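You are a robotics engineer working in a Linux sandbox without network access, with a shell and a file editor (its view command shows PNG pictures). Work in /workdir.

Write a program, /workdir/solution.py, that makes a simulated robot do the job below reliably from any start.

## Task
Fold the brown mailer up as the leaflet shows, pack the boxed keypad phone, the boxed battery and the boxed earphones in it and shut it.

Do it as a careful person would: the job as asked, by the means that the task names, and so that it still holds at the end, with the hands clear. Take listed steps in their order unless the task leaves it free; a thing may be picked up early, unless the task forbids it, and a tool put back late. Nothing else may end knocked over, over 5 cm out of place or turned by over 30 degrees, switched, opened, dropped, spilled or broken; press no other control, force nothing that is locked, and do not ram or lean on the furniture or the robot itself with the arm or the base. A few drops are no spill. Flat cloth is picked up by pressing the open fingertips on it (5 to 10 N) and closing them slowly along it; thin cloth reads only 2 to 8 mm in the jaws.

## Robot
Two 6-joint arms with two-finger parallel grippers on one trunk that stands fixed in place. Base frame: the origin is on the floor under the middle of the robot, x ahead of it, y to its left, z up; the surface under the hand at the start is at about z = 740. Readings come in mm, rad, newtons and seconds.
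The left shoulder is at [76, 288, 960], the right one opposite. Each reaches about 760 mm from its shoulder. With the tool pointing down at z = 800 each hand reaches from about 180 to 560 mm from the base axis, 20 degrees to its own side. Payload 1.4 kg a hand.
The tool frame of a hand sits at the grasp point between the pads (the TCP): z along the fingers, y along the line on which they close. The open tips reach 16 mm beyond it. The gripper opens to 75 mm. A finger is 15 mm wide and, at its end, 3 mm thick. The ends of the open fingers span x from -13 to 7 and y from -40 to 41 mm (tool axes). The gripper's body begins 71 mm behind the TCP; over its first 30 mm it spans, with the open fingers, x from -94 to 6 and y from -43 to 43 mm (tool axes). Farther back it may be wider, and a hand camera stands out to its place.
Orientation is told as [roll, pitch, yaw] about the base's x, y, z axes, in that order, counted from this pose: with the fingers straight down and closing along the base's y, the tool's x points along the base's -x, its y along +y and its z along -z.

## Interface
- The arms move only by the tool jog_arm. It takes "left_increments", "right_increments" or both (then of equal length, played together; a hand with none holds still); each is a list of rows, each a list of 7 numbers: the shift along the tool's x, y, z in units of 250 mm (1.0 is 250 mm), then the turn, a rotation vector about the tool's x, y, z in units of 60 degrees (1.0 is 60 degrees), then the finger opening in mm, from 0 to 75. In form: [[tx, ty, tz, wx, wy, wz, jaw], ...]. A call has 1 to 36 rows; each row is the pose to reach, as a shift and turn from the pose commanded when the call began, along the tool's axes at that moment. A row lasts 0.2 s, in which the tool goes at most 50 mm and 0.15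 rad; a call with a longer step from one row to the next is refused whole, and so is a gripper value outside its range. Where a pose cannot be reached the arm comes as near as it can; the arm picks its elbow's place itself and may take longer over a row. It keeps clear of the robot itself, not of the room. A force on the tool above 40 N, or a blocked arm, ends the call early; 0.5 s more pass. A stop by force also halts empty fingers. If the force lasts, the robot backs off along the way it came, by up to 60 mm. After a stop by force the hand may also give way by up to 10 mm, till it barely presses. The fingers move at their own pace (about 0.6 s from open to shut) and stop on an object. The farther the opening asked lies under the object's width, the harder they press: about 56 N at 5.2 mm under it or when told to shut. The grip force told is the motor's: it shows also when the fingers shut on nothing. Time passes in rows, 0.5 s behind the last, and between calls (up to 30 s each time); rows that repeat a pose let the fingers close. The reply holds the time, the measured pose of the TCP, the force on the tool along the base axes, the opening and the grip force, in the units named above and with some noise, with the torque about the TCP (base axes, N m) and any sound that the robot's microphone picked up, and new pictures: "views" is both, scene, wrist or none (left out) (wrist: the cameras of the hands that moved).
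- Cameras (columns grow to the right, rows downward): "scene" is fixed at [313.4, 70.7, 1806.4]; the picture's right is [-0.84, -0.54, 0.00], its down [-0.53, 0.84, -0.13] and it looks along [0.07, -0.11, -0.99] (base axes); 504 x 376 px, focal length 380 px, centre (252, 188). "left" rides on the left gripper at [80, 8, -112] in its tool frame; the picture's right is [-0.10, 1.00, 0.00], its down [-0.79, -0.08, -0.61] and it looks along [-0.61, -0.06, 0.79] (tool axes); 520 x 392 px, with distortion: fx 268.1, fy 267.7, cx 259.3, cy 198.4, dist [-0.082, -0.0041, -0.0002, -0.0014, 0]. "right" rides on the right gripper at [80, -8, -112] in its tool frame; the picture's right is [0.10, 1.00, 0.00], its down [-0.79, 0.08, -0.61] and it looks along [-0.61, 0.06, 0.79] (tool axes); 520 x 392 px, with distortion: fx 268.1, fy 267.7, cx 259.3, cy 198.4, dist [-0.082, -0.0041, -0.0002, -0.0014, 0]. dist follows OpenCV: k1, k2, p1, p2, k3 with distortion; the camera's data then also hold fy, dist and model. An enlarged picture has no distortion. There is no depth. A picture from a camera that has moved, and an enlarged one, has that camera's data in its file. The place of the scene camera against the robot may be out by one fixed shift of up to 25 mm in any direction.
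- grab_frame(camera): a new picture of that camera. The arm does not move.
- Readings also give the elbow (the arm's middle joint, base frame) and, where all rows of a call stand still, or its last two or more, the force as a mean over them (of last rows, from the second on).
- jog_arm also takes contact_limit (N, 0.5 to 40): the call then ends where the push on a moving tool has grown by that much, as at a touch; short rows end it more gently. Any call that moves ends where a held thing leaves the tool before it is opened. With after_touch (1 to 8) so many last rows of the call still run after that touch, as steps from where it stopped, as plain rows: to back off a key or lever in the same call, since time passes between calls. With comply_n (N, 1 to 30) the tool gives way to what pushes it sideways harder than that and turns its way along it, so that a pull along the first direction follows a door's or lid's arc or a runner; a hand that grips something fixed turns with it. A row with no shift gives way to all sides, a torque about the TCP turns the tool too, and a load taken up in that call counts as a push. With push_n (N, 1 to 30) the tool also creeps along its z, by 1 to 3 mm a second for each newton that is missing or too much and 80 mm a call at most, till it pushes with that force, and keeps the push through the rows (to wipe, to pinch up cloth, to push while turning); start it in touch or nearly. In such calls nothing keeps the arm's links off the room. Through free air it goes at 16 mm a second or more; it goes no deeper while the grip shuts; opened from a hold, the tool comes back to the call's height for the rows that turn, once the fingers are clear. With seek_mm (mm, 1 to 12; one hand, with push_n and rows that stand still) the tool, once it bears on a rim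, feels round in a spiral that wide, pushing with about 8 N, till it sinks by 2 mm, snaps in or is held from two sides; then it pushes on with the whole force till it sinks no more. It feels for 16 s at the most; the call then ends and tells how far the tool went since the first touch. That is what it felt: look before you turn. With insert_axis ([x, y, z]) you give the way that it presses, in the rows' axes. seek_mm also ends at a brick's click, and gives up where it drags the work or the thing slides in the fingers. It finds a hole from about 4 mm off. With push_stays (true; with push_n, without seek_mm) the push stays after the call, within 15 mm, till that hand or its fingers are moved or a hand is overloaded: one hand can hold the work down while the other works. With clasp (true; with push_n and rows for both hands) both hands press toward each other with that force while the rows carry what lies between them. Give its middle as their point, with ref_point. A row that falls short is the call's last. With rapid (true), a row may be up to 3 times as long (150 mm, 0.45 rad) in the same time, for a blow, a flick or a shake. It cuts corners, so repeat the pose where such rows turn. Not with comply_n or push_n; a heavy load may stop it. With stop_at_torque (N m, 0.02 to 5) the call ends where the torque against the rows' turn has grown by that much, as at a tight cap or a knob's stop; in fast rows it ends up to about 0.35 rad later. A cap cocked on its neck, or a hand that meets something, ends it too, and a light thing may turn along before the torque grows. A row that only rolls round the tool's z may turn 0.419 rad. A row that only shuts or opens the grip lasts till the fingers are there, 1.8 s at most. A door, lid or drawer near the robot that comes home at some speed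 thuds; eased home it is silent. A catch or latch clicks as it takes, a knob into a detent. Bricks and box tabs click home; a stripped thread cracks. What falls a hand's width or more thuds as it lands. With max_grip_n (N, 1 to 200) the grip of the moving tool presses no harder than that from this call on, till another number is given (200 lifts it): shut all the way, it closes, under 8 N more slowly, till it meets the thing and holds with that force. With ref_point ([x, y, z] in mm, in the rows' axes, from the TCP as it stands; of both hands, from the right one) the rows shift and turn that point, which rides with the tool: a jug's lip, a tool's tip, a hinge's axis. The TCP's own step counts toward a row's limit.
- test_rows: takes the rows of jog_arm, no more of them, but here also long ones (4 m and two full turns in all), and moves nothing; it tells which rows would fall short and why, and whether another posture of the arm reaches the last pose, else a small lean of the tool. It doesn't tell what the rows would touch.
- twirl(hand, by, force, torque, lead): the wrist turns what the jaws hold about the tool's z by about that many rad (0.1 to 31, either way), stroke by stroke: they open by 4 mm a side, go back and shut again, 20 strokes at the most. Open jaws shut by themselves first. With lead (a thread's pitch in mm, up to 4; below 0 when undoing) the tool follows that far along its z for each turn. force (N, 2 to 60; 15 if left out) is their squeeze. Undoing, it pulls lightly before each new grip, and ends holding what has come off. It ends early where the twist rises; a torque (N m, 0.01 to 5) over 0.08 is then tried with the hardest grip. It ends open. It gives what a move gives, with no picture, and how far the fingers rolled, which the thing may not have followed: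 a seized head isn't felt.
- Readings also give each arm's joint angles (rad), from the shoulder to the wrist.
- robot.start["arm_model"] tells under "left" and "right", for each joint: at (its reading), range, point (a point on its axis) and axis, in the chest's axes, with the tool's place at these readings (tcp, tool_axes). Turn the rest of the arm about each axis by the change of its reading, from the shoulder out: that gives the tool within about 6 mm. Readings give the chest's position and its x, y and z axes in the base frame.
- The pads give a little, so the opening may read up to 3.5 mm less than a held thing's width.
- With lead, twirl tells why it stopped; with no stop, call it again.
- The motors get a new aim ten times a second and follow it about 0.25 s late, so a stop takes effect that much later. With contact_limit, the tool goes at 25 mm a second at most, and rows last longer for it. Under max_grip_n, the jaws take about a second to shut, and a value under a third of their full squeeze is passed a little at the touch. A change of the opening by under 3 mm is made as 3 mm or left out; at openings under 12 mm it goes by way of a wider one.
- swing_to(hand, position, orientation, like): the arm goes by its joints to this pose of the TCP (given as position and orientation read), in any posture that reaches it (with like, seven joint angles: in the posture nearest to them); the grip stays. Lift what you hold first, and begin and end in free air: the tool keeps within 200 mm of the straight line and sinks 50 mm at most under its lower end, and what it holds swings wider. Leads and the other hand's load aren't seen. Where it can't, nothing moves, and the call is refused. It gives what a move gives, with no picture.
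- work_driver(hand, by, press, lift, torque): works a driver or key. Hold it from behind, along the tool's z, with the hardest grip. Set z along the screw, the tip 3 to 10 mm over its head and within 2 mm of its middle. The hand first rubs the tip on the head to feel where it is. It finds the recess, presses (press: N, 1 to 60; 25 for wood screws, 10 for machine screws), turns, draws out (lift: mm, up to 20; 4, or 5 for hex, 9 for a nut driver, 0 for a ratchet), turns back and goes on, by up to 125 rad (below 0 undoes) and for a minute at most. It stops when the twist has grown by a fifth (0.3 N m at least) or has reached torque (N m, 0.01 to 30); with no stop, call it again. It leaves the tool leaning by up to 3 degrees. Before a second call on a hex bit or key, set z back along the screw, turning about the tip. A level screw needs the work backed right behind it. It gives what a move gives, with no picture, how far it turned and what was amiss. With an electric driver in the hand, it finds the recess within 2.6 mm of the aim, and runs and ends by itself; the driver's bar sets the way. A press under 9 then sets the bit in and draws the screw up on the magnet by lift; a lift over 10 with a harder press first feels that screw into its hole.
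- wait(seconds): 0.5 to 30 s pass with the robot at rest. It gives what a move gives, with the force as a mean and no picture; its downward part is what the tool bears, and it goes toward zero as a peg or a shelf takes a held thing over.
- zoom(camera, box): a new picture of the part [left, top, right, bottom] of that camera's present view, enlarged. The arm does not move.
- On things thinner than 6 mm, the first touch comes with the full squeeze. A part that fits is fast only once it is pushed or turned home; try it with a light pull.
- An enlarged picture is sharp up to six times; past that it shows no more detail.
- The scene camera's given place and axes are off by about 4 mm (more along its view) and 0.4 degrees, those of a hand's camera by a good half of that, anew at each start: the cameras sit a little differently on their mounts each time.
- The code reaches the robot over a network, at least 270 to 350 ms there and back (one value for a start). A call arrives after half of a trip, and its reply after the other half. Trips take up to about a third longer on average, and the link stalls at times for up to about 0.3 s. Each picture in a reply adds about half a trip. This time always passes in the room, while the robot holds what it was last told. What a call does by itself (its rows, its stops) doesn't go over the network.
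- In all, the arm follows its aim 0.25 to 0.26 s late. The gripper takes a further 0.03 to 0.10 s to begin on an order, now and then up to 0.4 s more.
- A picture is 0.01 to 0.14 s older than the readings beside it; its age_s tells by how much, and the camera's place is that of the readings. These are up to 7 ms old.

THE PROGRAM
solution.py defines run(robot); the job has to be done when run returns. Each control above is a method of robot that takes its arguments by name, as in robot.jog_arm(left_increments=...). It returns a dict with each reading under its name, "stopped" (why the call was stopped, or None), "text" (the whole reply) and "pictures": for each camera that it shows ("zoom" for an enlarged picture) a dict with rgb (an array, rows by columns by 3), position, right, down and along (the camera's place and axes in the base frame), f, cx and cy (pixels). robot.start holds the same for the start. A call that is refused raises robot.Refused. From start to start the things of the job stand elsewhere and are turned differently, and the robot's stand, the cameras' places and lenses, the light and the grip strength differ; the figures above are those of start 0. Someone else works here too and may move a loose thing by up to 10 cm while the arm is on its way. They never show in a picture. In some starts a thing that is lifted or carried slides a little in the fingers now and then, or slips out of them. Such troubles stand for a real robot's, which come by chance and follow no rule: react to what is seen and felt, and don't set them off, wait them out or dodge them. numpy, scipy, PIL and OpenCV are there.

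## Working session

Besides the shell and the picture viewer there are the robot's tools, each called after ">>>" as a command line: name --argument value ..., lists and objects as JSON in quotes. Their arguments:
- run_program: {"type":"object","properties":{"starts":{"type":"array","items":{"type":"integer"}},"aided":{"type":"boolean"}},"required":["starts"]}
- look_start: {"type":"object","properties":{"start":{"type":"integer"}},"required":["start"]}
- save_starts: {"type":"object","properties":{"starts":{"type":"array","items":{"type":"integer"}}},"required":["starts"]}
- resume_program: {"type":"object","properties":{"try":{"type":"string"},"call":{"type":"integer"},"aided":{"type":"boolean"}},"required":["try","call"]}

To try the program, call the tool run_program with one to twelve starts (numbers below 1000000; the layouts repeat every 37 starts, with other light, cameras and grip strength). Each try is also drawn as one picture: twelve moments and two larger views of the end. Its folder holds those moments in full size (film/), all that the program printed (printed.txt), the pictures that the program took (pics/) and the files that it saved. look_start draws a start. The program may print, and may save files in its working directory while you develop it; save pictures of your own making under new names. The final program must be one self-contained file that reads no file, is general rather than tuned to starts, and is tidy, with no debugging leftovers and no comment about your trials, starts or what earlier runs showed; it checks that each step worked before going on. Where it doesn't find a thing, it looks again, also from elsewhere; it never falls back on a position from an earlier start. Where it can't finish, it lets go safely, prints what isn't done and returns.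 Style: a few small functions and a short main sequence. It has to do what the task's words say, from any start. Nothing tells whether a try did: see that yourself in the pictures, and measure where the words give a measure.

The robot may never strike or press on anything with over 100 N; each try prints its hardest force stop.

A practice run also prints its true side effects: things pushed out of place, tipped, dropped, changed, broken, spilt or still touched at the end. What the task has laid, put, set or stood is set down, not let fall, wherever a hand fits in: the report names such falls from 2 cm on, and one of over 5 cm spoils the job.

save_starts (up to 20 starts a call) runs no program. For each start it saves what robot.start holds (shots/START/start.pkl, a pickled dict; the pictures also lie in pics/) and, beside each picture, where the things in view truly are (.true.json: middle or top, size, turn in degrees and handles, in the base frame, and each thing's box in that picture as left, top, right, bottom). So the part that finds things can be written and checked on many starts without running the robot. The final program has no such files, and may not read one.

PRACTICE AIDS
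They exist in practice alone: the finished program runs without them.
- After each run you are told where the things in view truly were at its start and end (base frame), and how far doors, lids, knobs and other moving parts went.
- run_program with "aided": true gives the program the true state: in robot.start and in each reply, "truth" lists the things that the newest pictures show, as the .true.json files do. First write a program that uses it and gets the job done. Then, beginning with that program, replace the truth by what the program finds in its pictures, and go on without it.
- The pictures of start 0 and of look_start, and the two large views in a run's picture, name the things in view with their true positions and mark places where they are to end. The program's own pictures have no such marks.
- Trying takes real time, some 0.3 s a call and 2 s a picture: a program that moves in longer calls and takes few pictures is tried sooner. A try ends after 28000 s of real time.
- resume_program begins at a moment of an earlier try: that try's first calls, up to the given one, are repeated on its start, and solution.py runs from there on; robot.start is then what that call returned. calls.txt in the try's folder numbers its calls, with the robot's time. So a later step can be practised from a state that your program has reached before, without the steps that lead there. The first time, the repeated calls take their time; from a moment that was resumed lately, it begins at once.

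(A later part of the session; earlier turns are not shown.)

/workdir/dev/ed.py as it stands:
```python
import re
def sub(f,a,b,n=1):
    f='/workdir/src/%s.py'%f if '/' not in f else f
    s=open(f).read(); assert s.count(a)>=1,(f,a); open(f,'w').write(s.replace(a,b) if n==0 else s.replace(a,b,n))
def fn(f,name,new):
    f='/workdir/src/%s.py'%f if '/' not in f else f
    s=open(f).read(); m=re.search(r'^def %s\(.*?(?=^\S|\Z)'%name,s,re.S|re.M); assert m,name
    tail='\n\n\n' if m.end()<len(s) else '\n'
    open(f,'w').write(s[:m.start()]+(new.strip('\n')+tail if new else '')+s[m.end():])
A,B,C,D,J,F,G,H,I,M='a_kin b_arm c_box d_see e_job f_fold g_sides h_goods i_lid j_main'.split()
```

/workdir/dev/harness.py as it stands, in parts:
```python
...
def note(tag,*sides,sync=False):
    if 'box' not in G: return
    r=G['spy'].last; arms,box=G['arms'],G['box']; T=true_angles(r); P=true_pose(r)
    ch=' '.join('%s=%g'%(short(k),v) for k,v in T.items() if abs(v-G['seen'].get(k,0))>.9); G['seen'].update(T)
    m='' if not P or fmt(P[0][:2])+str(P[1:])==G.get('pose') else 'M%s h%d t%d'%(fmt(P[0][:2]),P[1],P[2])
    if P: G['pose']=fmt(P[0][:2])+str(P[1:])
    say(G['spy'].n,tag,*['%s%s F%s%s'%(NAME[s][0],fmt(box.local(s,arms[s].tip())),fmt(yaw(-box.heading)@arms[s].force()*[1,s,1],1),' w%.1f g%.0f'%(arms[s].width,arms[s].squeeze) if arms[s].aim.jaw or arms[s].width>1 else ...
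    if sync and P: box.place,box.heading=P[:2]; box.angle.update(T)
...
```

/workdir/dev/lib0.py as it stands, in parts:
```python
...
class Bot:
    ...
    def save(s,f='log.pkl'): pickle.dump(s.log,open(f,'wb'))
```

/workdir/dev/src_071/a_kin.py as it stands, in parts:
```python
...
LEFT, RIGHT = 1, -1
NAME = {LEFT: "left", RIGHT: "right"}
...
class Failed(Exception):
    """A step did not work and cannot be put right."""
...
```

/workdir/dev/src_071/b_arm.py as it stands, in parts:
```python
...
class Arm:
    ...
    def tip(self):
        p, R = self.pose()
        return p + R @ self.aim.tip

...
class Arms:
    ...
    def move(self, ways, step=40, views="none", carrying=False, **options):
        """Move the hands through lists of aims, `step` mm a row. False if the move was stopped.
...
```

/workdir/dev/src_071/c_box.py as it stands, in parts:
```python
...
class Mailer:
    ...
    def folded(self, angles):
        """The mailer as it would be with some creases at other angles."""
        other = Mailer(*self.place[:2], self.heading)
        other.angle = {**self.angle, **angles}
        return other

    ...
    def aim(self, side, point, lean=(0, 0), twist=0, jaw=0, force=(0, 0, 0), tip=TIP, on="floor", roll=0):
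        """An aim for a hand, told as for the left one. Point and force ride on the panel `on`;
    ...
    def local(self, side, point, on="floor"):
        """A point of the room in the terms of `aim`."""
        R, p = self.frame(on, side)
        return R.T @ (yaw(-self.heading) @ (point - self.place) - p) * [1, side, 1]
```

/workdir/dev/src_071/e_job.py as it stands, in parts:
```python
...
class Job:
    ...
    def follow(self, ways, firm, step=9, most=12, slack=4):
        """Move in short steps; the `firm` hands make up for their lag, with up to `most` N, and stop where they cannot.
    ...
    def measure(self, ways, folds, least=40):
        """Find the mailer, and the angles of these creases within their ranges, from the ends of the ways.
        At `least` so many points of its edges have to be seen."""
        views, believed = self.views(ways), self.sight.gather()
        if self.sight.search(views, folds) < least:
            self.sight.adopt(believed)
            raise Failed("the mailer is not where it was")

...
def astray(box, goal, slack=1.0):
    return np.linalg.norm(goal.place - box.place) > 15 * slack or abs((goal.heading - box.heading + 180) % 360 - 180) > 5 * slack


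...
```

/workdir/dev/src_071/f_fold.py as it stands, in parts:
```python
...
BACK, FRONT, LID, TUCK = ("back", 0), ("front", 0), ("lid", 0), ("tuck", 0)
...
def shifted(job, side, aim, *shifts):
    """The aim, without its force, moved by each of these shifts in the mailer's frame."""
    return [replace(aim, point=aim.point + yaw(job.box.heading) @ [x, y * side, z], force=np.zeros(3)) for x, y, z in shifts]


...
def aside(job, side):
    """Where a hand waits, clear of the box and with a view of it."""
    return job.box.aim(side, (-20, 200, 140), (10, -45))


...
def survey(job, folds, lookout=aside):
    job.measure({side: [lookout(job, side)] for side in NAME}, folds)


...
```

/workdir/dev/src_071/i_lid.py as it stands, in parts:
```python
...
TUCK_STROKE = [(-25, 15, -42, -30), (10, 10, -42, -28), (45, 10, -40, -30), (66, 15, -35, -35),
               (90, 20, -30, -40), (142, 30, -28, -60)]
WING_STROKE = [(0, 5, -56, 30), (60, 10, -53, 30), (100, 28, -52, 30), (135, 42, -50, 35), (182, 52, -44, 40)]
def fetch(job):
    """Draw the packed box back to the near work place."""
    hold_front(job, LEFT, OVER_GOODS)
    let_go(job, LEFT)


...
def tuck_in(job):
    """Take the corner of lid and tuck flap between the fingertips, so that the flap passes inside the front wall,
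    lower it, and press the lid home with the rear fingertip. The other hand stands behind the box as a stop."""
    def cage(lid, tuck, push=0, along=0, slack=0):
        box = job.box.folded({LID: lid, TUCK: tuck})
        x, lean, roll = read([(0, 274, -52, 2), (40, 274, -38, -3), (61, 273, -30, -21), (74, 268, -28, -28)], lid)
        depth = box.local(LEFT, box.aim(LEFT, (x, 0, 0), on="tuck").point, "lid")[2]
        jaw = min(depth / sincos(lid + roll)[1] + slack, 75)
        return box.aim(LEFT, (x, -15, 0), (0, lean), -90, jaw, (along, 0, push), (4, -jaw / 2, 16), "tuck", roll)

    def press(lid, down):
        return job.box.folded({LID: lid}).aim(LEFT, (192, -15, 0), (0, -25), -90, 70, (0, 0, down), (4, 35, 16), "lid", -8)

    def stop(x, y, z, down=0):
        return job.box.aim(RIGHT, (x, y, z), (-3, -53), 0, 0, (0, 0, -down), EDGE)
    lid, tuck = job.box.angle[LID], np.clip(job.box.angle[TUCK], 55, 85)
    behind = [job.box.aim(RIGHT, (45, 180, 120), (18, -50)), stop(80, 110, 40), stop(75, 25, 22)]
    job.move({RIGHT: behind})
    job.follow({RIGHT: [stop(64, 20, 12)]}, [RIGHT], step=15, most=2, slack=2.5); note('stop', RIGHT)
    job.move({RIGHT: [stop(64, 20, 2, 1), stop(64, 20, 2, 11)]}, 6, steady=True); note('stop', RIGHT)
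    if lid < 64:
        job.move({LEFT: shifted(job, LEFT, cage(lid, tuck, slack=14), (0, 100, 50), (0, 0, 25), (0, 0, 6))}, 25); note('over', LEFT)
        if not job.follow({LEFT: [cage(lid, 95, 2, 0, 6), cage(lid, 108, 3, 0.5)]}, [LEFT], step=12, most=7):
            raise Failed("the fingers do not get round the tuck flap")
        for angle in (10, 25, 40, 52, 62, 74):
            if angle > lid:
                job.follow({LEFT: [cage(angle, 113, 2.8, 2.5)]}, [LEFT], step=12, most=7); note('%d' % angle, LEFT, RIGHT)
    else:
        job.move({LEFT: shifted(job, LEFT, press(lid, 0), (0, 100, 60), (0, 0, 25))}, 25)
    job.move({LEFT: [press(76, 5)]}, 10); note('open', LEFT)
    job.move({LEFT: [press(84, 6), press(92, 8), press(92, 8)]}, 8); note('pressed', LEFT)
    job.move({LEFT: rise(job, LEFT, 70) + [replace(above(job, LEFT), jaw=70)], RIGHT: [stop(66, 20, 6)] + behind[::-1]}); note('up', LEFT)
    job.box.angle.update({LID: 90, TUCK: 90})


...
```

```bash
cd /workdir; sed -n '/^## 2 /,$p' runs/071_start210/notes.txt | cut -c1-210 | head -90
```

```text
## 2 raising the back wall
119  see 385 (438.6 -161.4) 5.7 /(444 -158) 6 bac=-0.1/None
126  see 188 (440.7 -161.7) 5.8 /(444 -158) 6 beR=12.0/12.7
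130 3 r(110 94 9) F(1.1 -3.7 3.5) w75.0 g0 M(445 -158) h6 t0 beR=30.8 bac=6.1
144 pried r(84 90 44) F(-4.7 -3.5 6.7) w75.0 g0 M(444 -158) h6 t0 beR=24.4 bac=57.2
146  see 103 (441.2 -159.8) 6.5 /(445 -158) 6 bac=23.0/23.6 beR=14.0/15.1
149  see 274 (440.0 -160.2) 6.1 /(445 -158) 6 bac=22.8/None
156 55 l(141 108 93) F(-0.8 -1.0 1.3) r(-34 24 2) F(2.1 -0.3 -15.2) M(446 -159) h5 t0 wL=13.1 bac=48.6 lid=3.4 beR=15
159 75 l(103 108 118) F(-2.0 -0.5 0.9) r(-34 24 3) F(3.2 -0.2 -14.8) M(447 -159) h5 t0 wL=11.9 bac=67.8 lid=5.3
162 95 l(52 107 129) F(-1.8 0.2 -0.5) r(-34 26 4) F(4.2 -0.2 -12.5) M(446 -159) h5 t0 wL=10.1 bac=92.1
166 122 l(-3 108 110) F(-2.2 -0.7 -1.9) r(-30 25 8) F(4.5 -0.5 -11.3) M(449 -158) h7 t2 wL=12.1 bac=114.8 lid=9.2 oR=-5 beR=14
168  see 98 (447.8 -162.4) 7.5 /(449 -158) 7 bac=55.9/54.1 beL=-2.5/0.2 beR=15.2/13.2
174 75 l(97 106 119) F(-1.2 0.5 -0.5) r(-2 190 3) F(1.0 -3.0 -16.1) w65.7 g0 M(449 -158) h7 t1 wL=5.7 oR=1.2 feR=1.1 lid=0.9 bac=72
177 95 l(56 109 128) F(-0.7 -0.8 0.0) r(-2 190 3) F(1.0 -3.0 -16.1) w65.7 g0 M(449 -158) h7 t0 oR=-0 lid=2
181 122 l(-2 107 110) F(-1.3 -0.5 -1.3) r(-2 190 3) F(1.0 -3.0 -16.1) w65.7 g0 M(449 -158) h7 t1 iR=1.7 rR=2.2 oR=-5.2 oL=1.2 lid=4.9
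185 132 l(-0 69 71) F(-1.3 -0.2 -2.0) r(-2 190 3) F(1.0 -3.0 -16.2) w65.7 g0  wL=4.1 beL=-1.2 beR=7.2 bac=129.7
189 142 l(23 26 37) F(-2.3 -0.3 -3.6) r(-2 190 3) F(0.9 -3.0 -16.2) w65.7 g0 M(449 -158) h7 t0 iR=0.2 rR=-0.2 bac=136.1 lid=1.2 oR=-0 beR=-1.7 beL=-2.5 oL=0
193 155 l(5 42 18) F(-3.6 -1.5 -3.9) r(-4 186 3) F(0.9 -2.6 -16.2) w65.7 g0 M(419 -162) h15 t0 bac=134.7
197 170 l(-16 37 3) F(-3.3 -0.8 -0.8) r(-5 184 3) F(0.8 -2.3 -16.3) w65.4 g0 M(390 -175) h24 t0 bac=125.6 oR=-1.6 beR=3.5 beL=-1.2 lid=3 wR=8.5
199  see 74 (393.5 -191.3) 23.6 /(390 -175) 24 bac=107.1/125.7 beL=4.0/-1.2 beR=16.1/3.7
   real 819
== checkpoint s2 201 t=408
## 3 raising the front wall
202  see 91 (364.4 -172.8) 12.5 /(369 -170) 12 fro=2.5/None
205  see 175 (497.3 -145.0) 4.2 /(502 -142) 4 fro=1.2/None
208  see 203 (508.1 -140.6) 1.5 /(513 -139) 1 fro=1.2/None
215  see 102 (506.0 -140.9) 0.8 /(512 -138) 1 feR=27.3/28.5
219 3 r(-111 92 10) F(0.2 -3.5 2.5) w74.9 g2 M(512 -138) h1 t0 feR=28.6 bac=68.3 fro=8.9 oR=0 lid=-0.3
237 pried r(-69 91 46) F(5.0 -7.1 3.0) w75.0 g3 M(517 -139) h3 t1 feR=44.7 fro=70.1 oL=1.4 beR=4.6
239  see 100 (511.9 -140.4) 3.8 /(517 -140) 3 fro=32.9/34.1 feR=30.0/28.9
242  see 187 (512.6 -141.5) 3.6 /(517 -139) 3 fro=32.2/None
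281 peak l(-20 64 6) F(3.2 -1.7 -3.2) r(33 21 3) F(-1.1 -2.1 -7.2) M(542 -135) h-9 t0 fro=108.6 feL=-1.3 oL=0 feR=5.2 rR=0.9 wR=1.1
284  see 254 (536.3 -137.2) -8.6 /(542 -136) -9 fro=66.7/72.0 feL=1.0/-1.3 feR=0.6/12.2
  STOP 299 stopped in row 2 (right hand): the force on the tool passed its limit at 40 N (the readings are from
299 TROUBLE an arm met something unforeseen @raise_wall:1112 push_front:1084 follow:726 move:713 l(-50 59 41) F(0.0 0.0 0.0) r(31 25 10) F(0.0 -0.0 0.0) M(543 -135) h-10 t0 fro=112.6 feR=3.6
309  see 187 (559.0 -137.5) -16.3 /(564 -137) -16 
309 found 187 (559.0 -137.5) -16.3 M(564 -137) h-16 t0 feR=12.2 fro=72
310  see 223 (558.9 -139.2) -16.5 /(564 -137) -16 fro=69.0/None
313  see 198 (522.6 -127.6) -3.0 /(529 -135) -3 fro=63.5/None
316  see 303 (518.0 -145.8) -1.4 /(524 -143) -2 fro=71.1/None
350 peak l(-12 61 15) F(4.7 -3.8 -13.2) r(20 22 3) F(1.3 -2.7 -10.1) M(527 -142) h-3 t0 feL=-71.9 fro=159.2 feR=-71.9
353  see 250 (521.6 -144.2) -3.1 /(527 -142) -3 fro=70.9/None feL=30.8/-30.3 feR=-21.7/-38.1
383 peak l(-14 61 14) F(3.9 -4.1 -13.3) r(20 22 3) F(1.1 -2.6 -9.9) M(531 -140) h-5 t0 
386  see 255 (525.4 -142.6) -5.2 /(531 -140) -5 fro=70.5/None feL=34.4/-31.7 feR=-22.4/-40.1
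415 peak l(-15 61 15) F(4.9 -4.3 -13.3) r(19 23 3) F(1.3 -2.9 -10.2) M(532 -140) h-6 t0 feL=-73.2 feR=-73.2
418  see 367 (527.3 -142.0) -6.0 /(532 -140) -6 fro=96.2/None feL=-35.3/-32.6 feR=-40.9/-41.2
   real 1562
== checkpoint s3 419 t=835
## 4 folding the left ears
420  see 439 (528.6 -141.8) -6.0 /(532 -140) -6 beL=-2.1/-0.9 feL=-37.9/-32.6 bac=68.0/None fro=97.7/None
425  see 84 (444.2 -143.4) 9.8 /(450 -139) 10 bac=67.7/68.2
427 at l(97 131 6) F(-0.9 -0.0 0.2) M(450 -139) h10 t0 fro=92.2 feR=-41.2
438 peak True l(26 92 32) F(-1.1 0.5 0.8) M(449 -139) h10 t0 beL=97 feL=-32.7 bac=69.7
439 off l(41 206 63) F(-1.6 2.4 1.2)  beL=48.6
441 at l(57 139 19) F(-2.4 1.9 2.7) M(448 -139) h10 t0 
453 peak True l(53 56 20) F(-2.4 1.9 2.7)  beL=166.4 bac=68.3
454 off l(29 181 69) F(-4.7 5.1 6.3)  beL=87.8
456 at l(-92 113 13) F(-6.2 5.6 6.9) M(449 -139) h10 t0 
483 peak True l(-41 57 15) F(-3.0 -2.1 0.9) M(447 -138) h11 t0 feL=154.6
484 off l(-10 180 52) F(-5.7 6.5 8.6)  feL=87.9
486  see 286 (442.6 -141.8) 10.6 /(447 -139) 10 beL=88.8/87.7 feL=-41.0/87.9 bac=68.0/None fro=94.6/None
490  see 134 (438.2 -142.9) 10.5 /(443 -140) 10 bac=67.7/68.4
492 at l(-93 110 12) F(-6.1 5.7 7.4) M(443 -140) h10 t0 fro=91
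521 peak True l(-42 57 14) F(-3.2 -2.1 1.3) M(442 -139) h11 t0 feL=154.8
522 off l(-10 180 51) F(-6.4 7.3 10.1) M(441 -139) h11 t0 feL=91.3
524  see 283 (436.5 -141.5) 11.2 /(441 -139) 11 beL=92.3/87.7 feL=-44.0/91.3 bac=68.0/None fro=94.0/None
529  see 88 (443.3 -142.9) 10.3 /(447 -140) 10 bac=67.6/68.2
531 at l(-94 107 13) F(-5.8 5.0 6.4) M(447 -140) h10 t0 fro=92.3
567 peak True l(-42 57 14) F(-3.3 -2.8 0.2) M(446 -140) h11 t0 feL=154.7
568 off l(-10 181 52) F(-5.8 6.5 8.9)  feL=116.7
570  see 280 (442.7 -140.7) 10.5 /(448 -140) 10 beL=49.0/87.6 feL=-35.0/92.1 bac=67.8/None fro=95.3/None
574  see 127 (437.3 -141.0) 10.3 /(441 -141) 10 bac=68.0/68.2
576 at l(62 139 18) F(-2.9 2.6 3.6) M(441 -140) h10 t0 fro=91.5 feL=92
589 peak True l(52 55 20) F(-2.9 2.7 3.6)  beL=169.3
590 off l(29 180 68) F(-5.5 6.3 7.5)  beL=92.5
592 at l(-91 113 12) F(-6.7 6.2 7.8)  
618 peak True l(-42 57 15) F(-2.6 1.3 2.5) M(440 -140) h11 t0 feL=154.4
619 off l(-11 180 52) F(-6.0 6.8 9.3)  feL=92.1
621  see 274 (434.7 -142.8) 10.8 /(439 -140) 11 beL=89.5/92.4 feL=-38.0/92.1 bac=67.9/None fro=94.4/None
626  see 90 (444.0 -144.2) 10.1 /(447 -141) 10 bac=67.6/68.3
628 at l(-92 112 13) F(-5.5 4.6 5.6) M(447 -141) h10 t0 
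662 peak True l(-42 57 14) F(-3.3 -2.7 0.4) M(446 -140) h10 t0 feL=154.4
663 off l(-10 180 52) F(-6.5 6.8 9.7)  feL=116.5
665  see 300 (443.0 -143.1) 10.3 /(447 -140) 10 beL=97.8/92.4 feL=-41.0/92.3 bac=68.2/None fro=95.3/None
669  see 140 (439.3 -143.8) 10.2 /(444 -141) 10 bac=67.8/68.4
671 at l(-94 110 13) F(-5.3 4.5 5.3) M(444 -141) h10 t0 fro=90.8 feL=92.2
702 peak True l(-41 57 15) F(-2.8 -1.4 0.9) M(443 -140) h10 t0 feL=154.1
703 off l(-10 182 51) F(-6.2 7.0 9.4)  feL=92.2
705  see 289 (438.3 -142.2) 10.2 /(442 -140) 10 beL=49.0/92.3 feL=-35.0/92.2 bac=68.2/None fro=93.6/None
710  see 86 (442.8 -141.6) 9.9 /(447 -141) 10 bac=68.0/68.3
```

```bash
cd /workdir; ls runs/071_start208/ runs/071_start208/pics | head -60; sed -n 1,60p dev/replay.py
```

```text
runs/071_start208/:
calls.txt
ck_s0.pkl
ck_s1.pkl
film
film.png
log.pkl
notes.txt
p0002.pkl
p0003.pkl
p0004.pkl
p0005.pkl
p0006.pkl
p0007.pkl
p0008.pkl
p0009.pkl
p0010.pkl
p0012.pkl
p0013.pkl
p0014.pkl
p0015.pkl
p0016.pkl
p0017.pkl
p0018.pkl
p0022.pkl
p0023.pkl
p0025.pkl
p0031.pkl
p0032.pkl
p0034.pkl
p0042.pkl
p0047.pkl
p0051.pkl
p0052.pkl
p0055.pkl
p0062.pkl
p0083.pkl
p0086.pkl
p0106.pkl
p0136.pkl
p0146.pkl
p0156.pkl
p0166.pkl
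p0176.pkl
p0186.pkl
p0196.pkl
pics
printed.txt
solution.py

runs/071_start208/pics:
000_left.json
000_left.png
000_right.json
000_right.png
000_scene.json
000_scene.png
002_zoom.json
002_zoom.png
003_left.json
# python dev/replay.py 069:61 STEP from to [sides] [panels] : rerun a step of solution_069 on the logged replies, printing aims and forces
import sys,os,pickle,glob,tempfile
run,start=sys.argv[1].split(':'); step=int(sys.argv[2]); a,b=map(int,sys.argv[3:5]); sides=sys.argv[5]; panels=sys.argv[6:]
d='/workdir/runs/%s_start%s'%(run,start); L={r['n']:r for r in pickle.load(open(d+'/log.pkl','rb'))}
os.chdir(tempfile.mkdtemp()); exec(open('/workdir/dev/solution_%s.py'%run).read())
n0=pickle.load(open(d+'/ck_s%d.pkl'%(step-1),'rb'))['n']
def get(n):
    f=d+'/p%04d.pkl'%n
    return pickle.load(open(f,'rb')) if os.path.exists(f) else L[n]
class R:
    Refused=Exception; n=n0; start=[L[k] for k in sorted(L) if k<=n0 and 'left_position' in L[k]][-1]
    def __getattr__(s,k):
        def call(**kw):
            s.n+=1
            if s.n>b+1: raise SystemExit
            return get(s.n)
        return call
job=begin(R(),('%s_start%s/'%(run,start),'s%d'%(step-1))) if 0 else None
import glob as _g; _gg=_g.glob; _g.glob=lambda p:[d+'/ck_s%d.pkl'%(step-1)]
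job=begin(R(),('x','y')); _g.glob=_gg
_m=Arms.move
def mv(self,ways,*x,**k):
    r=_m(self,ways,*x,**k); n=G['spy'].n; box=job.box
    if a<=n<=b:
        T={short(k):v for k,v in true_angles(G['spy'].last).items()}; P=true_pose(G['spy'].last); W=yaw(-box.heading)
        print(n,*['%s aim%s f%s tip%s F%s w%.0f |'%(c,fmt(box.local(s,self[s].aim.point)),fmt(W@np.array(self[s].aim.force,float)*[1,s,1],1),fmt(box.local(s,self[s].tip())),fmt(W@self[s].force()*[1,s,1],1),self[s].width) for c in sides for s in [{'l':1,'r':-1}[c]]],*['%s=%s'%(p,T.get(p)) for p in panels],'M%s %d t%d'%(fmt(P[0][:2]),P[1],P[2]) if P else '')
    return r
Arms.move=mv
try: achieve(job,*STEPS[step][1:])
except SystemExit: pass
```

```bash
cd /workdir; ls runs/071_start208/pics/*.png | tail -12; ls runs/071_start210/pics/*.png | sed 's/.*\///' | tr '\n' ' '; python - <<'EOF'
from PIL import Image
import glob
a=sorted(glob.glob('runs/071_start208/pics/1[03]6*.png'))+sorted(glob.glob('runs/071_start208/pics/146*.png'))+sorted(glob.glob('runs/071_start210/pics/486*.png'))+sorted(glob.glob('runs/071_start210/pics/353*.png'))[:1]
print(a)
ims=[Image.open(f).convert('RGB').resize((520,392)) for f in a]
M=Image.new('RGB',(520*3,392*2))
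for i,m in enumerate(ims[:6]): M.paste(m,(520*(i%3),392*(i//3)))
M.save('dev/a.png')
EOF
```

```text
runs/071_start208/pics/084_right.png
runs/071_start208/pics/108_right.png
runs/071_start208/pics/112_left.png
runs/071_start208/pics/112_right.png
runs/071_start208/pics/134_left.png
runs/071_start208/pics/168_left.png
runs/071_start208/pics/179_zoom.png
runs/071_start208/pics/190_zoom.png
runs/071_start208/pics/201_zoom.png
runs/071_start208/pics/212_zoom.png
runs/071_start208/pics/223_zoom.png
runs/071_start208/pics/233_zoom.png
000_left.png 000_right.png 000_scene.png 002_zoom.png 003_left.png 003_right.png 005_left.png 005_right.png 006_left.png 006_right.png 007_left.png 007_right.png 009_left.png 009_right.png 010_left.png 010_right.png 012_left.png 012_right.png 013_zoom.png 016_scene.png 017_left.png 017_right.png 018_zoom.png 019_left.png 019_right.png 021_zoom.png 022_zoom.png 023_left.png 023_right.png 024_zoom.png 025_zoom.png 026_left.png 026_right.png 028_zoom.png 029_left.png 029_right.png 030_zoom.png 031_zoom.png 032_left.png 032_right.png 034_zoom.png 035_zoom.png 036_left.png 036_right.png 037_zoom.png 038_zoom.png 039_left.png 039_right.png 041_zoom.png 042_zoom.png 048_left.png 048_right.png 050_zoom.png 051_left.png 051_right.png 052_zoom.png 053_zoom.png 054_left.png 054_right.png 056_zoom.png 057_zoom.png 058_left.png 058_right.png 059_zoom.png 060_zoom.png 061_left.png 061_right.png 063_zoom.png 064_zoom.png 066_right.png 076_left.png 076_right.png 077_zoom.png 078_zoom.png 079_left.png 079_right.png 080_zoom.png 082_zoom.png 083_left.png 083_right.png 084_zoom.png 085_zoom.png 086_left.png 086_right.png 088_zoom.png 089_zoom.png 090_left.png 090_right.png 091_zoom.png 092_zoom.png 093_left.png 093_right.png 095_zoom.png 096_zoom.png 097_left.png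 097_right.png 098_zoom.png 099_zoom.png 100_left.png 100_right.png 102_zoom.png 103_zoom.png 104_left.png 104_right.png 105_zoom.png 106_zoom.png 107_left.png 107_right.png 108_zoom.png 109_zoom.png 111_left.png 111_right.png 112_zoom.png 113_zoom.png 114_left.png 114_right.png 115_zoom.png 116_zoom.png 119_zoom.png 125_zoom.png 131_zoom.png 136_zoom.png 141_zoom.png 146_zoom.png 147_left.png 147_right.png 156_right.png 178_right.png 181_left.png 181_right.png 202_left.png 236_left.png 239_left.png 239_right.png 243_left.png 243_right.png 247_left.png 247_right.png 255_right.png 280_right.png 283_left.png 283_right.png 328_left.png 328_right.png 354_zoom.png 355_left.png 355_right.png 359_left.png 359_right.png 362_left.png 362_right.png 401_left.png 401_right.png 435_left.png 435_right.png 468_left.png 468_right.png 471_left.png 471_right.png 476_left.png 539_left.png 539_right.png 543_left.png 578_left.png 578_right.png 584_left.png 626_left.png 626_right.png 630_left.png 678_left.png 678_right.png 683_left.png 723_left.png 723_right.png 727_left.png 764_left.png 764_right.png 769_left.png 825_left.png 825_right.png 829_left.png []
```

View /workdir/dev/a.png

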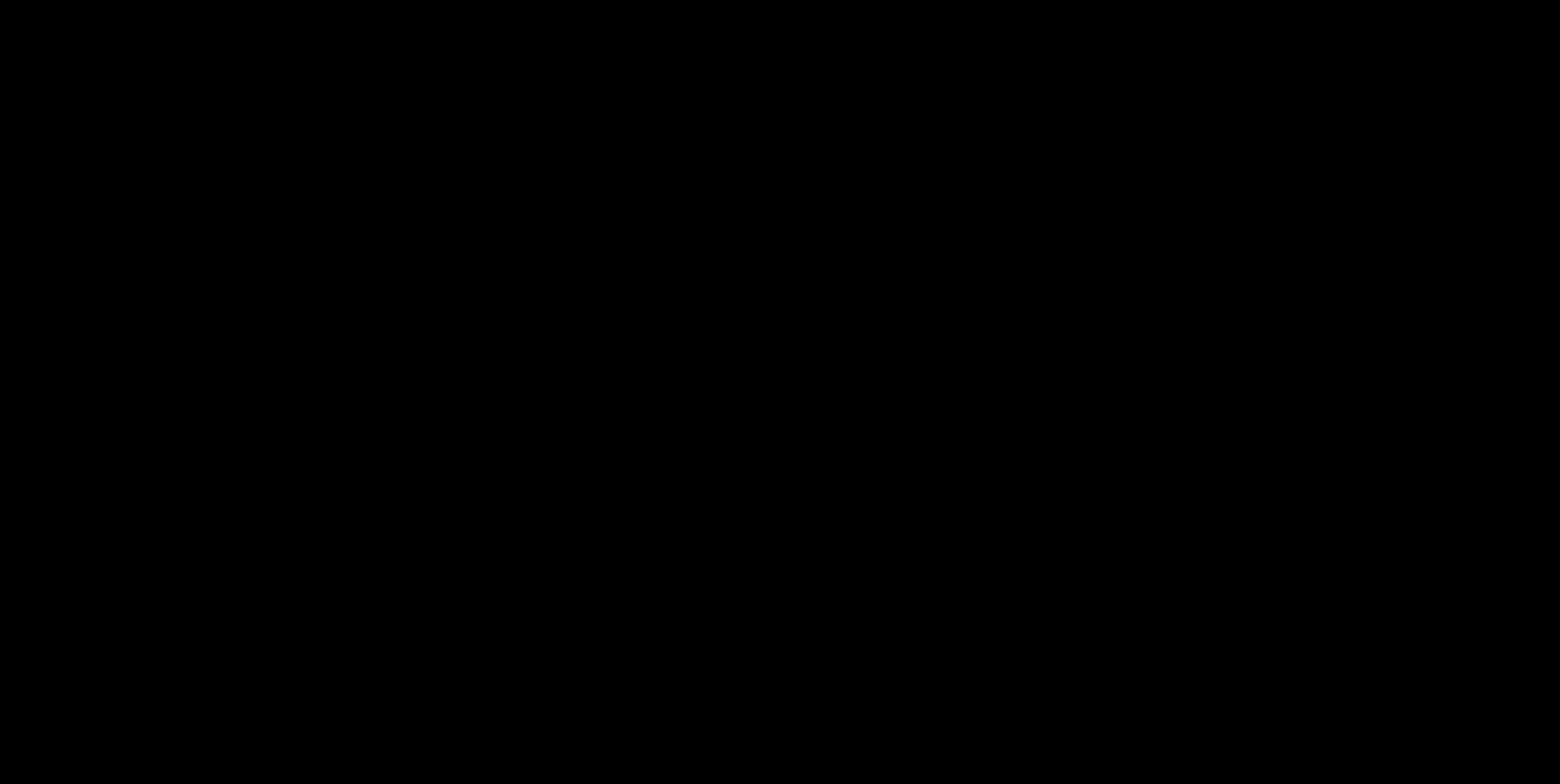

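```bash
cd /workdir; cat > dev/pp.py <<'EOF'
import sys,pickle
from PIL import Image
ims=[]
for a in sys.argv[1:]:
    run,start,n=a.split(':')
    r=pickle.load(open('/workdir/runs/%s_start%s/p%04d.pkl'%(run,start,int(n)),'rb'))
    for k,p in r['pictures'].items(): ims.append(Image.fromarray(p['rgb']).resize((520,392)))
M=Image.new('RGB',(520*3,392*((len(ims)+2)//3)))
for i,m in enumerate(ims): M.paste(m,(520*(i%3),392*(i//3)))
M.save('/workdir/dev/a.png')
EOF
python dev/pp.py 071:208:106 071:208:136 071:208:146 071:210:486 071:210:199
```

```text
(no output)
```

View /workdir/dev/a.png

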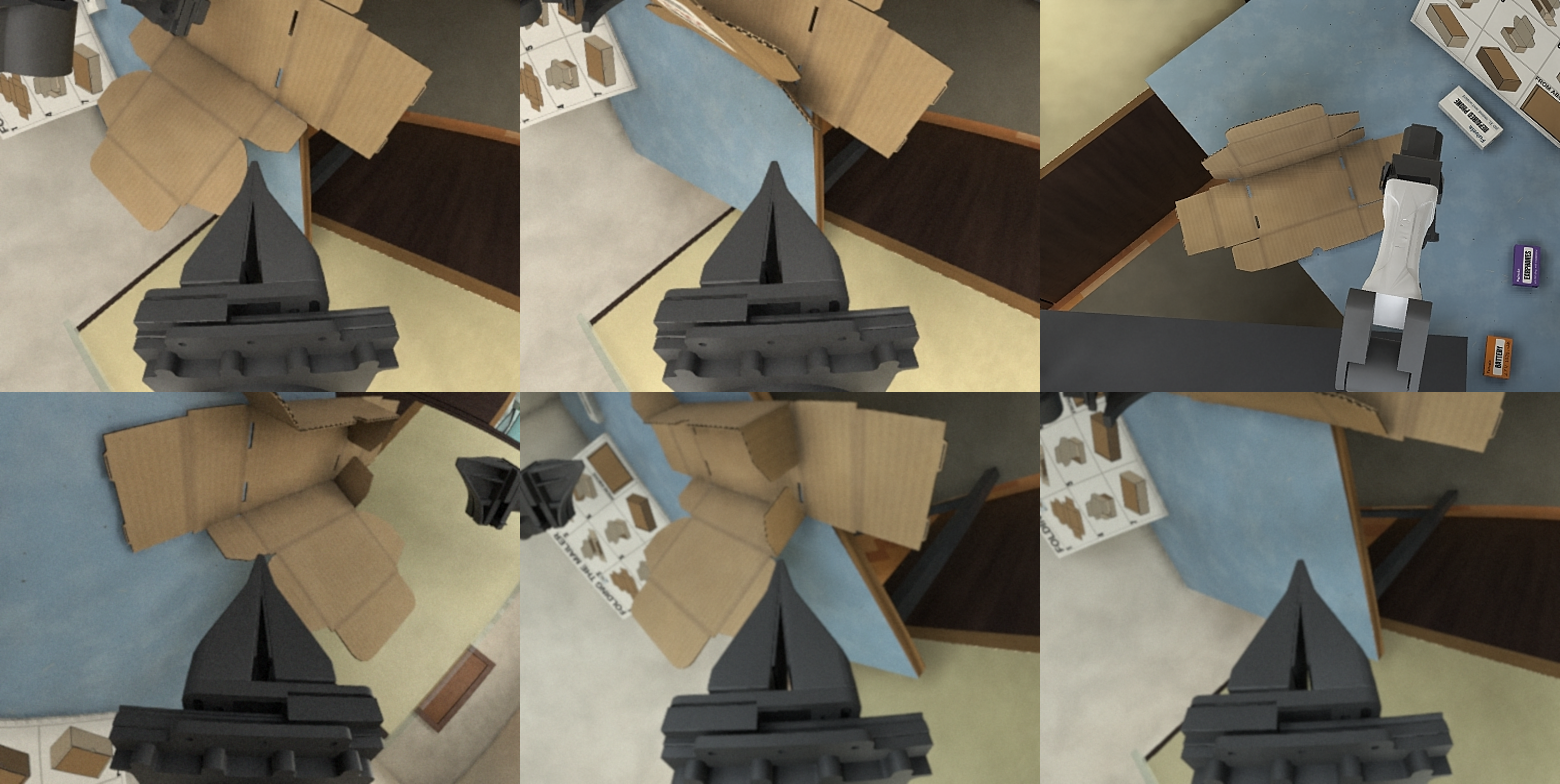

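```bash
cd /workdir/dev; cat > /tmp/e.py <<'EOF'
from ed import *
sub(I,'''    if lid < 64:
        job.move({LEFT: shifted(job, LEFT, cage(lid, tuck, slack=14), (0, 100, 50), (0, 0, 25), (0, 0, 6))}, 25); note('over', LEFT)
        if not job.follow({LEFT: [cage(lid, 95, 2, 0, 6), cage(lid, 108, 3, 0.5)]}, [LEFT], step=12, most=7):
            raise Failed("the fingers do not get round the tuck flap")
        for angle in (10, 25, 40, 52, 62, 74):
            if angle > lid:
                job.follow({LEFT: [cage(angle, 113, 2.8, 2.5)]}, [LEFT], step=12, most=7); note('%d' % angle, LEFT, RIGHT)
    else:
        job.move({LEFT: shifted(job, LEFT, press(lid, 0), (0, 100, 60), (0, 0, 25))}, 25)
''','''    job.move({LEFT: shifted(job, LEFT, cage(lid, tuck, slack=14), (0, 100, 50), (0, 0, 25), (0, 0, 6))}, 25); note('over', LEFT)
    if not job.follow({LEFT: [cage(lid, 95, 2, 0, 6), cage(lid, 108, 3, 0.5)]}, [LEFT], step=12, most=7):
        raise Failed("the fingers do not get round the tuck flap")
    for angle in (10, 25, 40, 52, 62, 74):
        if angle > lid:
            job.follow({LEFT: [cage(angle, 113, 2.8, 2.5)]}, [LEFT], step=12, most=7); note('%d' % angle, LEFT, RIGHT)
''')
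sub(I,"lower it, and press the lid home with the rear fingertip.","lower it, and push the lid down with the rear fingertip.")
fn(I,'shut','''
def press_lid(job):
    """Press the tucked-in lid home. True if the fingertips come to rest at the height of the shut box."""
    def finger(lid, down=0):
        return job.box.folded({BACK: 90, LID: lid}).aim(LEFT, (210, 0, 0), (10, -25), 0, 0, (0, 0, down), on="lid")
    rest = min(job.box.angle[LID], 88)
    job.move({LEFT: shifted(job, LEFT, finger(rest), (0, 100, 60), (0, 0, 40), (0, 0, 12))}, 25)
    job.move({LEFT: [finger(rest, 2)] + [finger(91, 12)] * 5}, 5); note('home', LEFT)
    height = job.box.local(LEFT, job.arms[LEFT].tip())[2]
    job.move({LEFT: [finger(91), finger(80)]}, 3); note('eased', LEFT)
    job.move({LEFT: shifted(job, LEFT, finger(80), (0, 0, 25), (0, 100, 50))})
    return abs(height - 64) < 5


def shut(job):
    def lid():
        job.measure({side: [aside(job, side)] for side in NAME}, {LID: (10, 92), TUCK: (40, 110)}, 200)
        return job.box.angle[LID]
    survey(job, {LID: (-10, 92), TUCK: (55, 95)}, above)
    if job.box.angle[LID] < 25 and astray(job.box, job.near):
        return fetch(job)
    if job.box.angle[LID] < 64:
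        tuck_in(job)
    return lid() > 64 and press_lid(job) and lid() > 82
''')
sub(I,"(142, 30, -28, -60)]","(140, 30, -28, -60)]")
EOF
PYTHONPATH=. python /tmp/e.py; ls; grep -n "search" *.py | grep -v solution_ | head
```

```text
a.png
aims.pkl
an1.py
an2.py
an3.py
an4.py
an5.py
armfit.py
armfit2.py
b.png
c.png
c1.py
c2.py
cache
cal.py
cal2.py
cal26.pkl
clear.py
dj.py
dry.py
e1.py
e10.py
e2.py
e3.py
e4.py
e5.py
e6.py
e6b.py
e7.py
e8.py
e9.py
ed.py
f_fold_old.py
final.py
fit0.py
foot.py
full.py
gd.py
geo.py
harness.py
hist.py
jumps.py
kin.py
last_x3.py
leaf.py
leaf2.py
lg.py
lib0.py
lib1.py
lib2.py
lock.py
maps.py
mont.py
o1.py
p1.py
p10.py
p11.py
p12.py
p2.py
p3.py
p4.py
p5.py
p6.py
p7.py
p8.py
p9.py
place.py
place2.py
plan.py
pp.py
q1.py
q2.py
q3.py
q4.py
q5.py
rect.py
replay.py
resee.py
runner.py
sc0.png
sc1.png
sc2.png
sec.sh
side.py
solution_066.py
solution_068.py
solution_069.py
solution_070.py
solution_071.py
src_063
src_064
src_065
src_066
src_068
src_069
src_070
src_071
t_kin.py
tops.py
tops2.py
tr.py
v1.py
v2.py
v3.py
v4.py
v5.py
v6.py
v7.py
v8.py
views.pkl
vw.py
x1.py
x10.py
x11.py
x12.py
x13.py
x14.py
x15.py
x16.py
x17.py
x18.py
x19.py
x2.py
x20.py
x21.py
x22.py
x23.py
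x24.py
x3.py
x30.py
x31.py
x32.py
x33.py
x34.py
x4.py
x5.py
x6.py
x7.py
x8.py
x9.py
zone.npy
zone.png
ed.py:7:    s=open(f).read(); m=re.search(r'^def %s\(.*?(?=^\S|\Z)'%name,s,re.S|re.M); assert m,name
final.py:7:assert not re.search(r'\b(note|fmt|why|say)\(',s)
harness.py:44:_search=Sight.search
harness.py:46:    n=_search(self,views,folds,*a); T=true_angles(G['spy'].last); b=self.box; P=true_pose(G['spy'].last)
harness.py:48:Sight.search=_s2
q5.py:4:S.Sight.search=S._search
q5.py:9:t=time.process_time(); print(j.sight.search([j.scene],{},(40,40,20,12,6,3)),j.box.place,j.box.heading,time.process_time()-t,rss())
q5.py:11:    j.box.place[:2]+=d[:2]; j.box.heading+=d[2]; print(j.sight.search([j.scene],{},(40,40,20,12,6,3)),j.box.place,j.box.heading)
resee.py:25:    return S.search(views,{f:RANGE[f[0]] for f in folds}),box
```

```bash
cd /workdir/dev; cat resee.py; sed -n 1,75p harness.py
```

```text
# python dev/resee.py RUN starts... : replay the surveys offline; prior = truth + offset
import sys,glob,pickle,re; sys.path.insert(0,'/workdir/dev')
from dry import *
import dry as D
src=open('/workdir/dev/harness.py').read(); exec(src[src.index('TN={'):src.index("G={'seen'")])
KEY={short(k):k for k in FOLDS}
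RANGE={'front':(0,105),'back':(15,110),'lid':(-10,92),'tuck':(0,110),'front ear':(-50,100),'back ear':(-50,100),'outer':(0,92),'rim':(0,60),'inner':(0,70),'wing':(0,100)}
def cases(run):
    L={r['n']:r for r in pickle.load(open(run+'/log.pkl','rb'))}; cur={}; st={}
    for n in sorted(L): cur.update(true_angles(L[n])); st[n]=dict(cur)
    cks=[pickle.load(open(f,'rb')) for f in glob.glob(run+'/ck_*.pkl')]; pose=None
    for l in open(run+'/notes.txt'):
        m=re.match(r'(\d+)  see (\d+) \(([^)]*)\) (\S+) (/\([^)]*\) \S+)? ?(.*)',l)
        if not m: continue
        n=int(m[1]); r=pickle.load(open(run+'/p%04d.pkl'%n,'rb')); new=[*map(float,m[3].split()),float(m[4])]
        folds=[KEY[w.split('=')[0]] for w in m[6].split()]
        if 'zoom' not in r['pictures'] and int(m[2])>40 and folds: yield n,r,min(cks,key=lambda d:abs(d['n']-n)),pose or new,new,folds,st[n]
        pose=new
def replay(r,ck,pose,folds,T,off):
    class A: pass
    arms=A(); arms.arm={s:Arm(s,r) for s in NAME}; box=Mailer(*pose); box.angle.update(T)
    for f in folds: box.angle[f]+=off
    S=Sight(arms,box); S.state,S.doubt=(x.copy() for x in ck['sight'])
    views=[View(r['pictures'][NAME[s]],arms.arm[s]) for s in NAME if NAME[s] in r['pictures']]
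    return S.search(views,{f:RANGE[f[0]] for f in folds}),box
if __name__=='__main__':
    if os.environ.get('PATCH'): exec(open(os.environ['PATCH']).read(),vars(D))
    for s in sys.argv[2:]:
        out=[]
        for n,r,ck,pose,new,folds,T in cases('/workdir/runs/%s_start%s'%(sys.argv[1],s)):
            seen,box=replay(r,ck,pose,folds,T,float(os.environ.get('O',0)))
            bad=['%s%.0f/%.0f'%(short(f),box.angle[f],T.get(f,0)) for f in folds if abs(box.angle[f]-T.get(f,0))>6]
            d=np.linalg.norm(box.place[:2]-new[:2])
            out.append('%d:%s'%(n,','.join(bad+['p%.0f'%d]*int(d>3)) or 'ok'))
        print(s,' '.join(out),flush=True)


# ======== practice harness
import pickle, sys, os
np.set_printoptions(precision=2,suppress=True,linewidth=200)
def say(*a): open('notes.txt','a').write(' '.join(map(str,a))+'\n')
def fmt(v,d=0): return '('+' '.join('%.*f'%(d,x) for x in v)+')'
import time, traceback
T0=time.time()
def why(e): return str(e)+' @'+' '.join('%s:%d'%(f.name,f.lineno) for f in traceback.extract_tb(e.__traceback__)[1:]) 
class Spy:
    def __init__(s,r,n=0): s._r=r; s.n=n; s.start=r.start; s.last=r.start; s.Refused=r.Refused; s.log=[]; s.pics=[]
    def __getattr__(s,k):
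        def call(**a):
            if time.time()-T0>globals().get('LIMIT',5000): raise SystemExit
            r=s.last=getattr(s._r,k)(**a); s.n+=1
            for key in r:
                if 'reach' in key or 'sound' in key or 'heard' in key: say('  !',s.n,key[:22],str(r[key])[:110])
            if r.get('stopped'): say('  STOP',s.n,r['stopped'][:100])
            s.log.append({**{x:r[x] for x in r if x!='pictures'},'n':s.n})
            if r.get('pictures'): pickle.dump({**r,'n':s.n},open('p%04d.pkl'%s.n,'wb'))
            return r
        return call
TN={'front wall':'front','back wall':'back','lid':'lid','tuck flap':'tuck','front ear':'front ear','back ear':'back ear','outer wall':'outer','wall top':'rim','inner wall':'inner','lid wing':'wing'}
def true_angles(r):
    out={}
    for t in r.get('truth') or []:
        if 'now' in t:
            w=t['name'].split()[2:]; s={'left':1,'right':-1}.get(w[0],0); out[TN[' '.join(w[abs(s):])],s]=t['now']
    return out
def true_pose(r):
    for t in r.get('truth') or []:
        if t['name']=='brown mailer': return np.array([*t['centre'][:2],TABLE]),(t['yaw']+270)%360-180,t['tilt']
def short(k): return ''.join(w[0] for w in k[0].split())+{0:k[0][1:3],1:'L',-1:'R'}[k[1]]
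G={'seen':{}}
def note(tag,*sides,sync=False):
    if 'box' not in G: return
    r=G['spy'].last; arms,box=G['arms'],G['box']; T=true_angles(r); P=true_pose(r)
    ch=' '.join('%s=%g'%(short(k),v) for k,v in T.items() if abs(v-G['seen'].get(k,0))>.9); G['seen'].update(T)
    m='' if not P or fmt(P[0][:2])+str(P[1:])==G.get('pose') else 'M%s h%d t%d'%(fmt(P[0][:2]),P[1],P[2])
    if P: G['pose']=fmt(P[0][:2])+str(P[1:])
    say(G['spy'].n,tag,*['%s%s F%s%s'%(NAME[s][0],fmt(box.local(s,arms[s].tip())),fmt(yaw(-box.heading)@arms[s].force()*[1,s,1],1),' w%.1f g%.0f'%(arms[s].width,arms[s].squeeze) if arms[s].aim.jaw or arms[s].width>1 else '') for s in sides],m,ch)
    if sync and P: box.place,box.heading=P[:2]; box.angle.update(T)
_search=Sight.search
def _s2(self,views,folds,*a):
    n=_search(self,views,folds,*a); T=true_angles(G['spy'].last); b=self.box; P=true_pose(G['spy'].last)
    say(G['spy'].n,' see',n,fmt(b.place[:2],1),'%.1f'%b.heading,'/%s %d'%(fmt(P[0][:2]),P[1]) if P else '',' '.join('%s=%.1f/%s'%(short(f),b.angle[f],T.get(f)) for f in folds)); return n
Sight.search=_s2
def checkpoint(name):
    say('   real %.0f'%(time.time()-T0))
    j=G['job']; a=j.arms; d={k:v for k,v in vars(j).items() if k not in('robot','arms','box','sight','scene','table','goods')}; d.update({k:vars(d[k]) for k in('flat','middle','far','near','roomy')}); d['_t']=vars(j.table); d['_g']=[(g.place,g.heading) for g in j.goods]
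    pickle.dump(dict(n=G['spy'].n,arms={s:dict(command=a[s].command,error=a[s].error,aim=vars(a[s].aim)) for s in NAME},box=vars(j.box),sight=(j.sight.state,j.sight.doubt),scene=j.scene.lens,rest=d),open('ck_%s.pkl'%name,'wb')); say('== checkpoint',name,G['spy'].n,'t=%.0f'%G['spy'].last.get('time',0))
def begin(robot,resume=None):
    spy=G['spy']=Spy(robot)
    if resume:
        import glob
        d=pickle.load(open(glob.glob('/workdir/runs/%s*/ck_%s.pkl'%resume)[0],'rb')); spy.n=d['n']
        j=Job.__new__(Job); j.robot=spy; j.arms=arms=Arms(spy); j.box=Mailer(0,0,0); vars(j.box).update(d['box']); j.scene=View(d['scene']); j.sight=Sight(arms,j.box); j.sight.state,j.sight.doubt=d['sight']; vars(j).update(d['rest'])
        j.goods=goods()
        for k in('flat','middle','far','near','roomy'):
            m=Mailer(0,0,0); vars(m).update(d['rest'][k]); setattr(j,k,m)
        if '_t' in d['rest']:
            j.table=Table.__new__(Table); vars(j.table).update(j._t)
            for g,v in zip(j.goods,j._g): g.place,g.heading=v
        else: j.table=Table(j.scene)
        for s in NAME: vars(arms[s]).update(d['arms'][s]); arms[s].aim=Aim(**d['arms'][s]['aim'])
    else: j=Job(spy)
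    G.update(job=j,arms=j.arms,box=j.box); return j
def end():
    pickle.dump(G['spy'].log,open('log.pkl','wb'))
def variant(side): return int(abs(G['spy'].start['left_position'][0])*10+(side>0))%3
```

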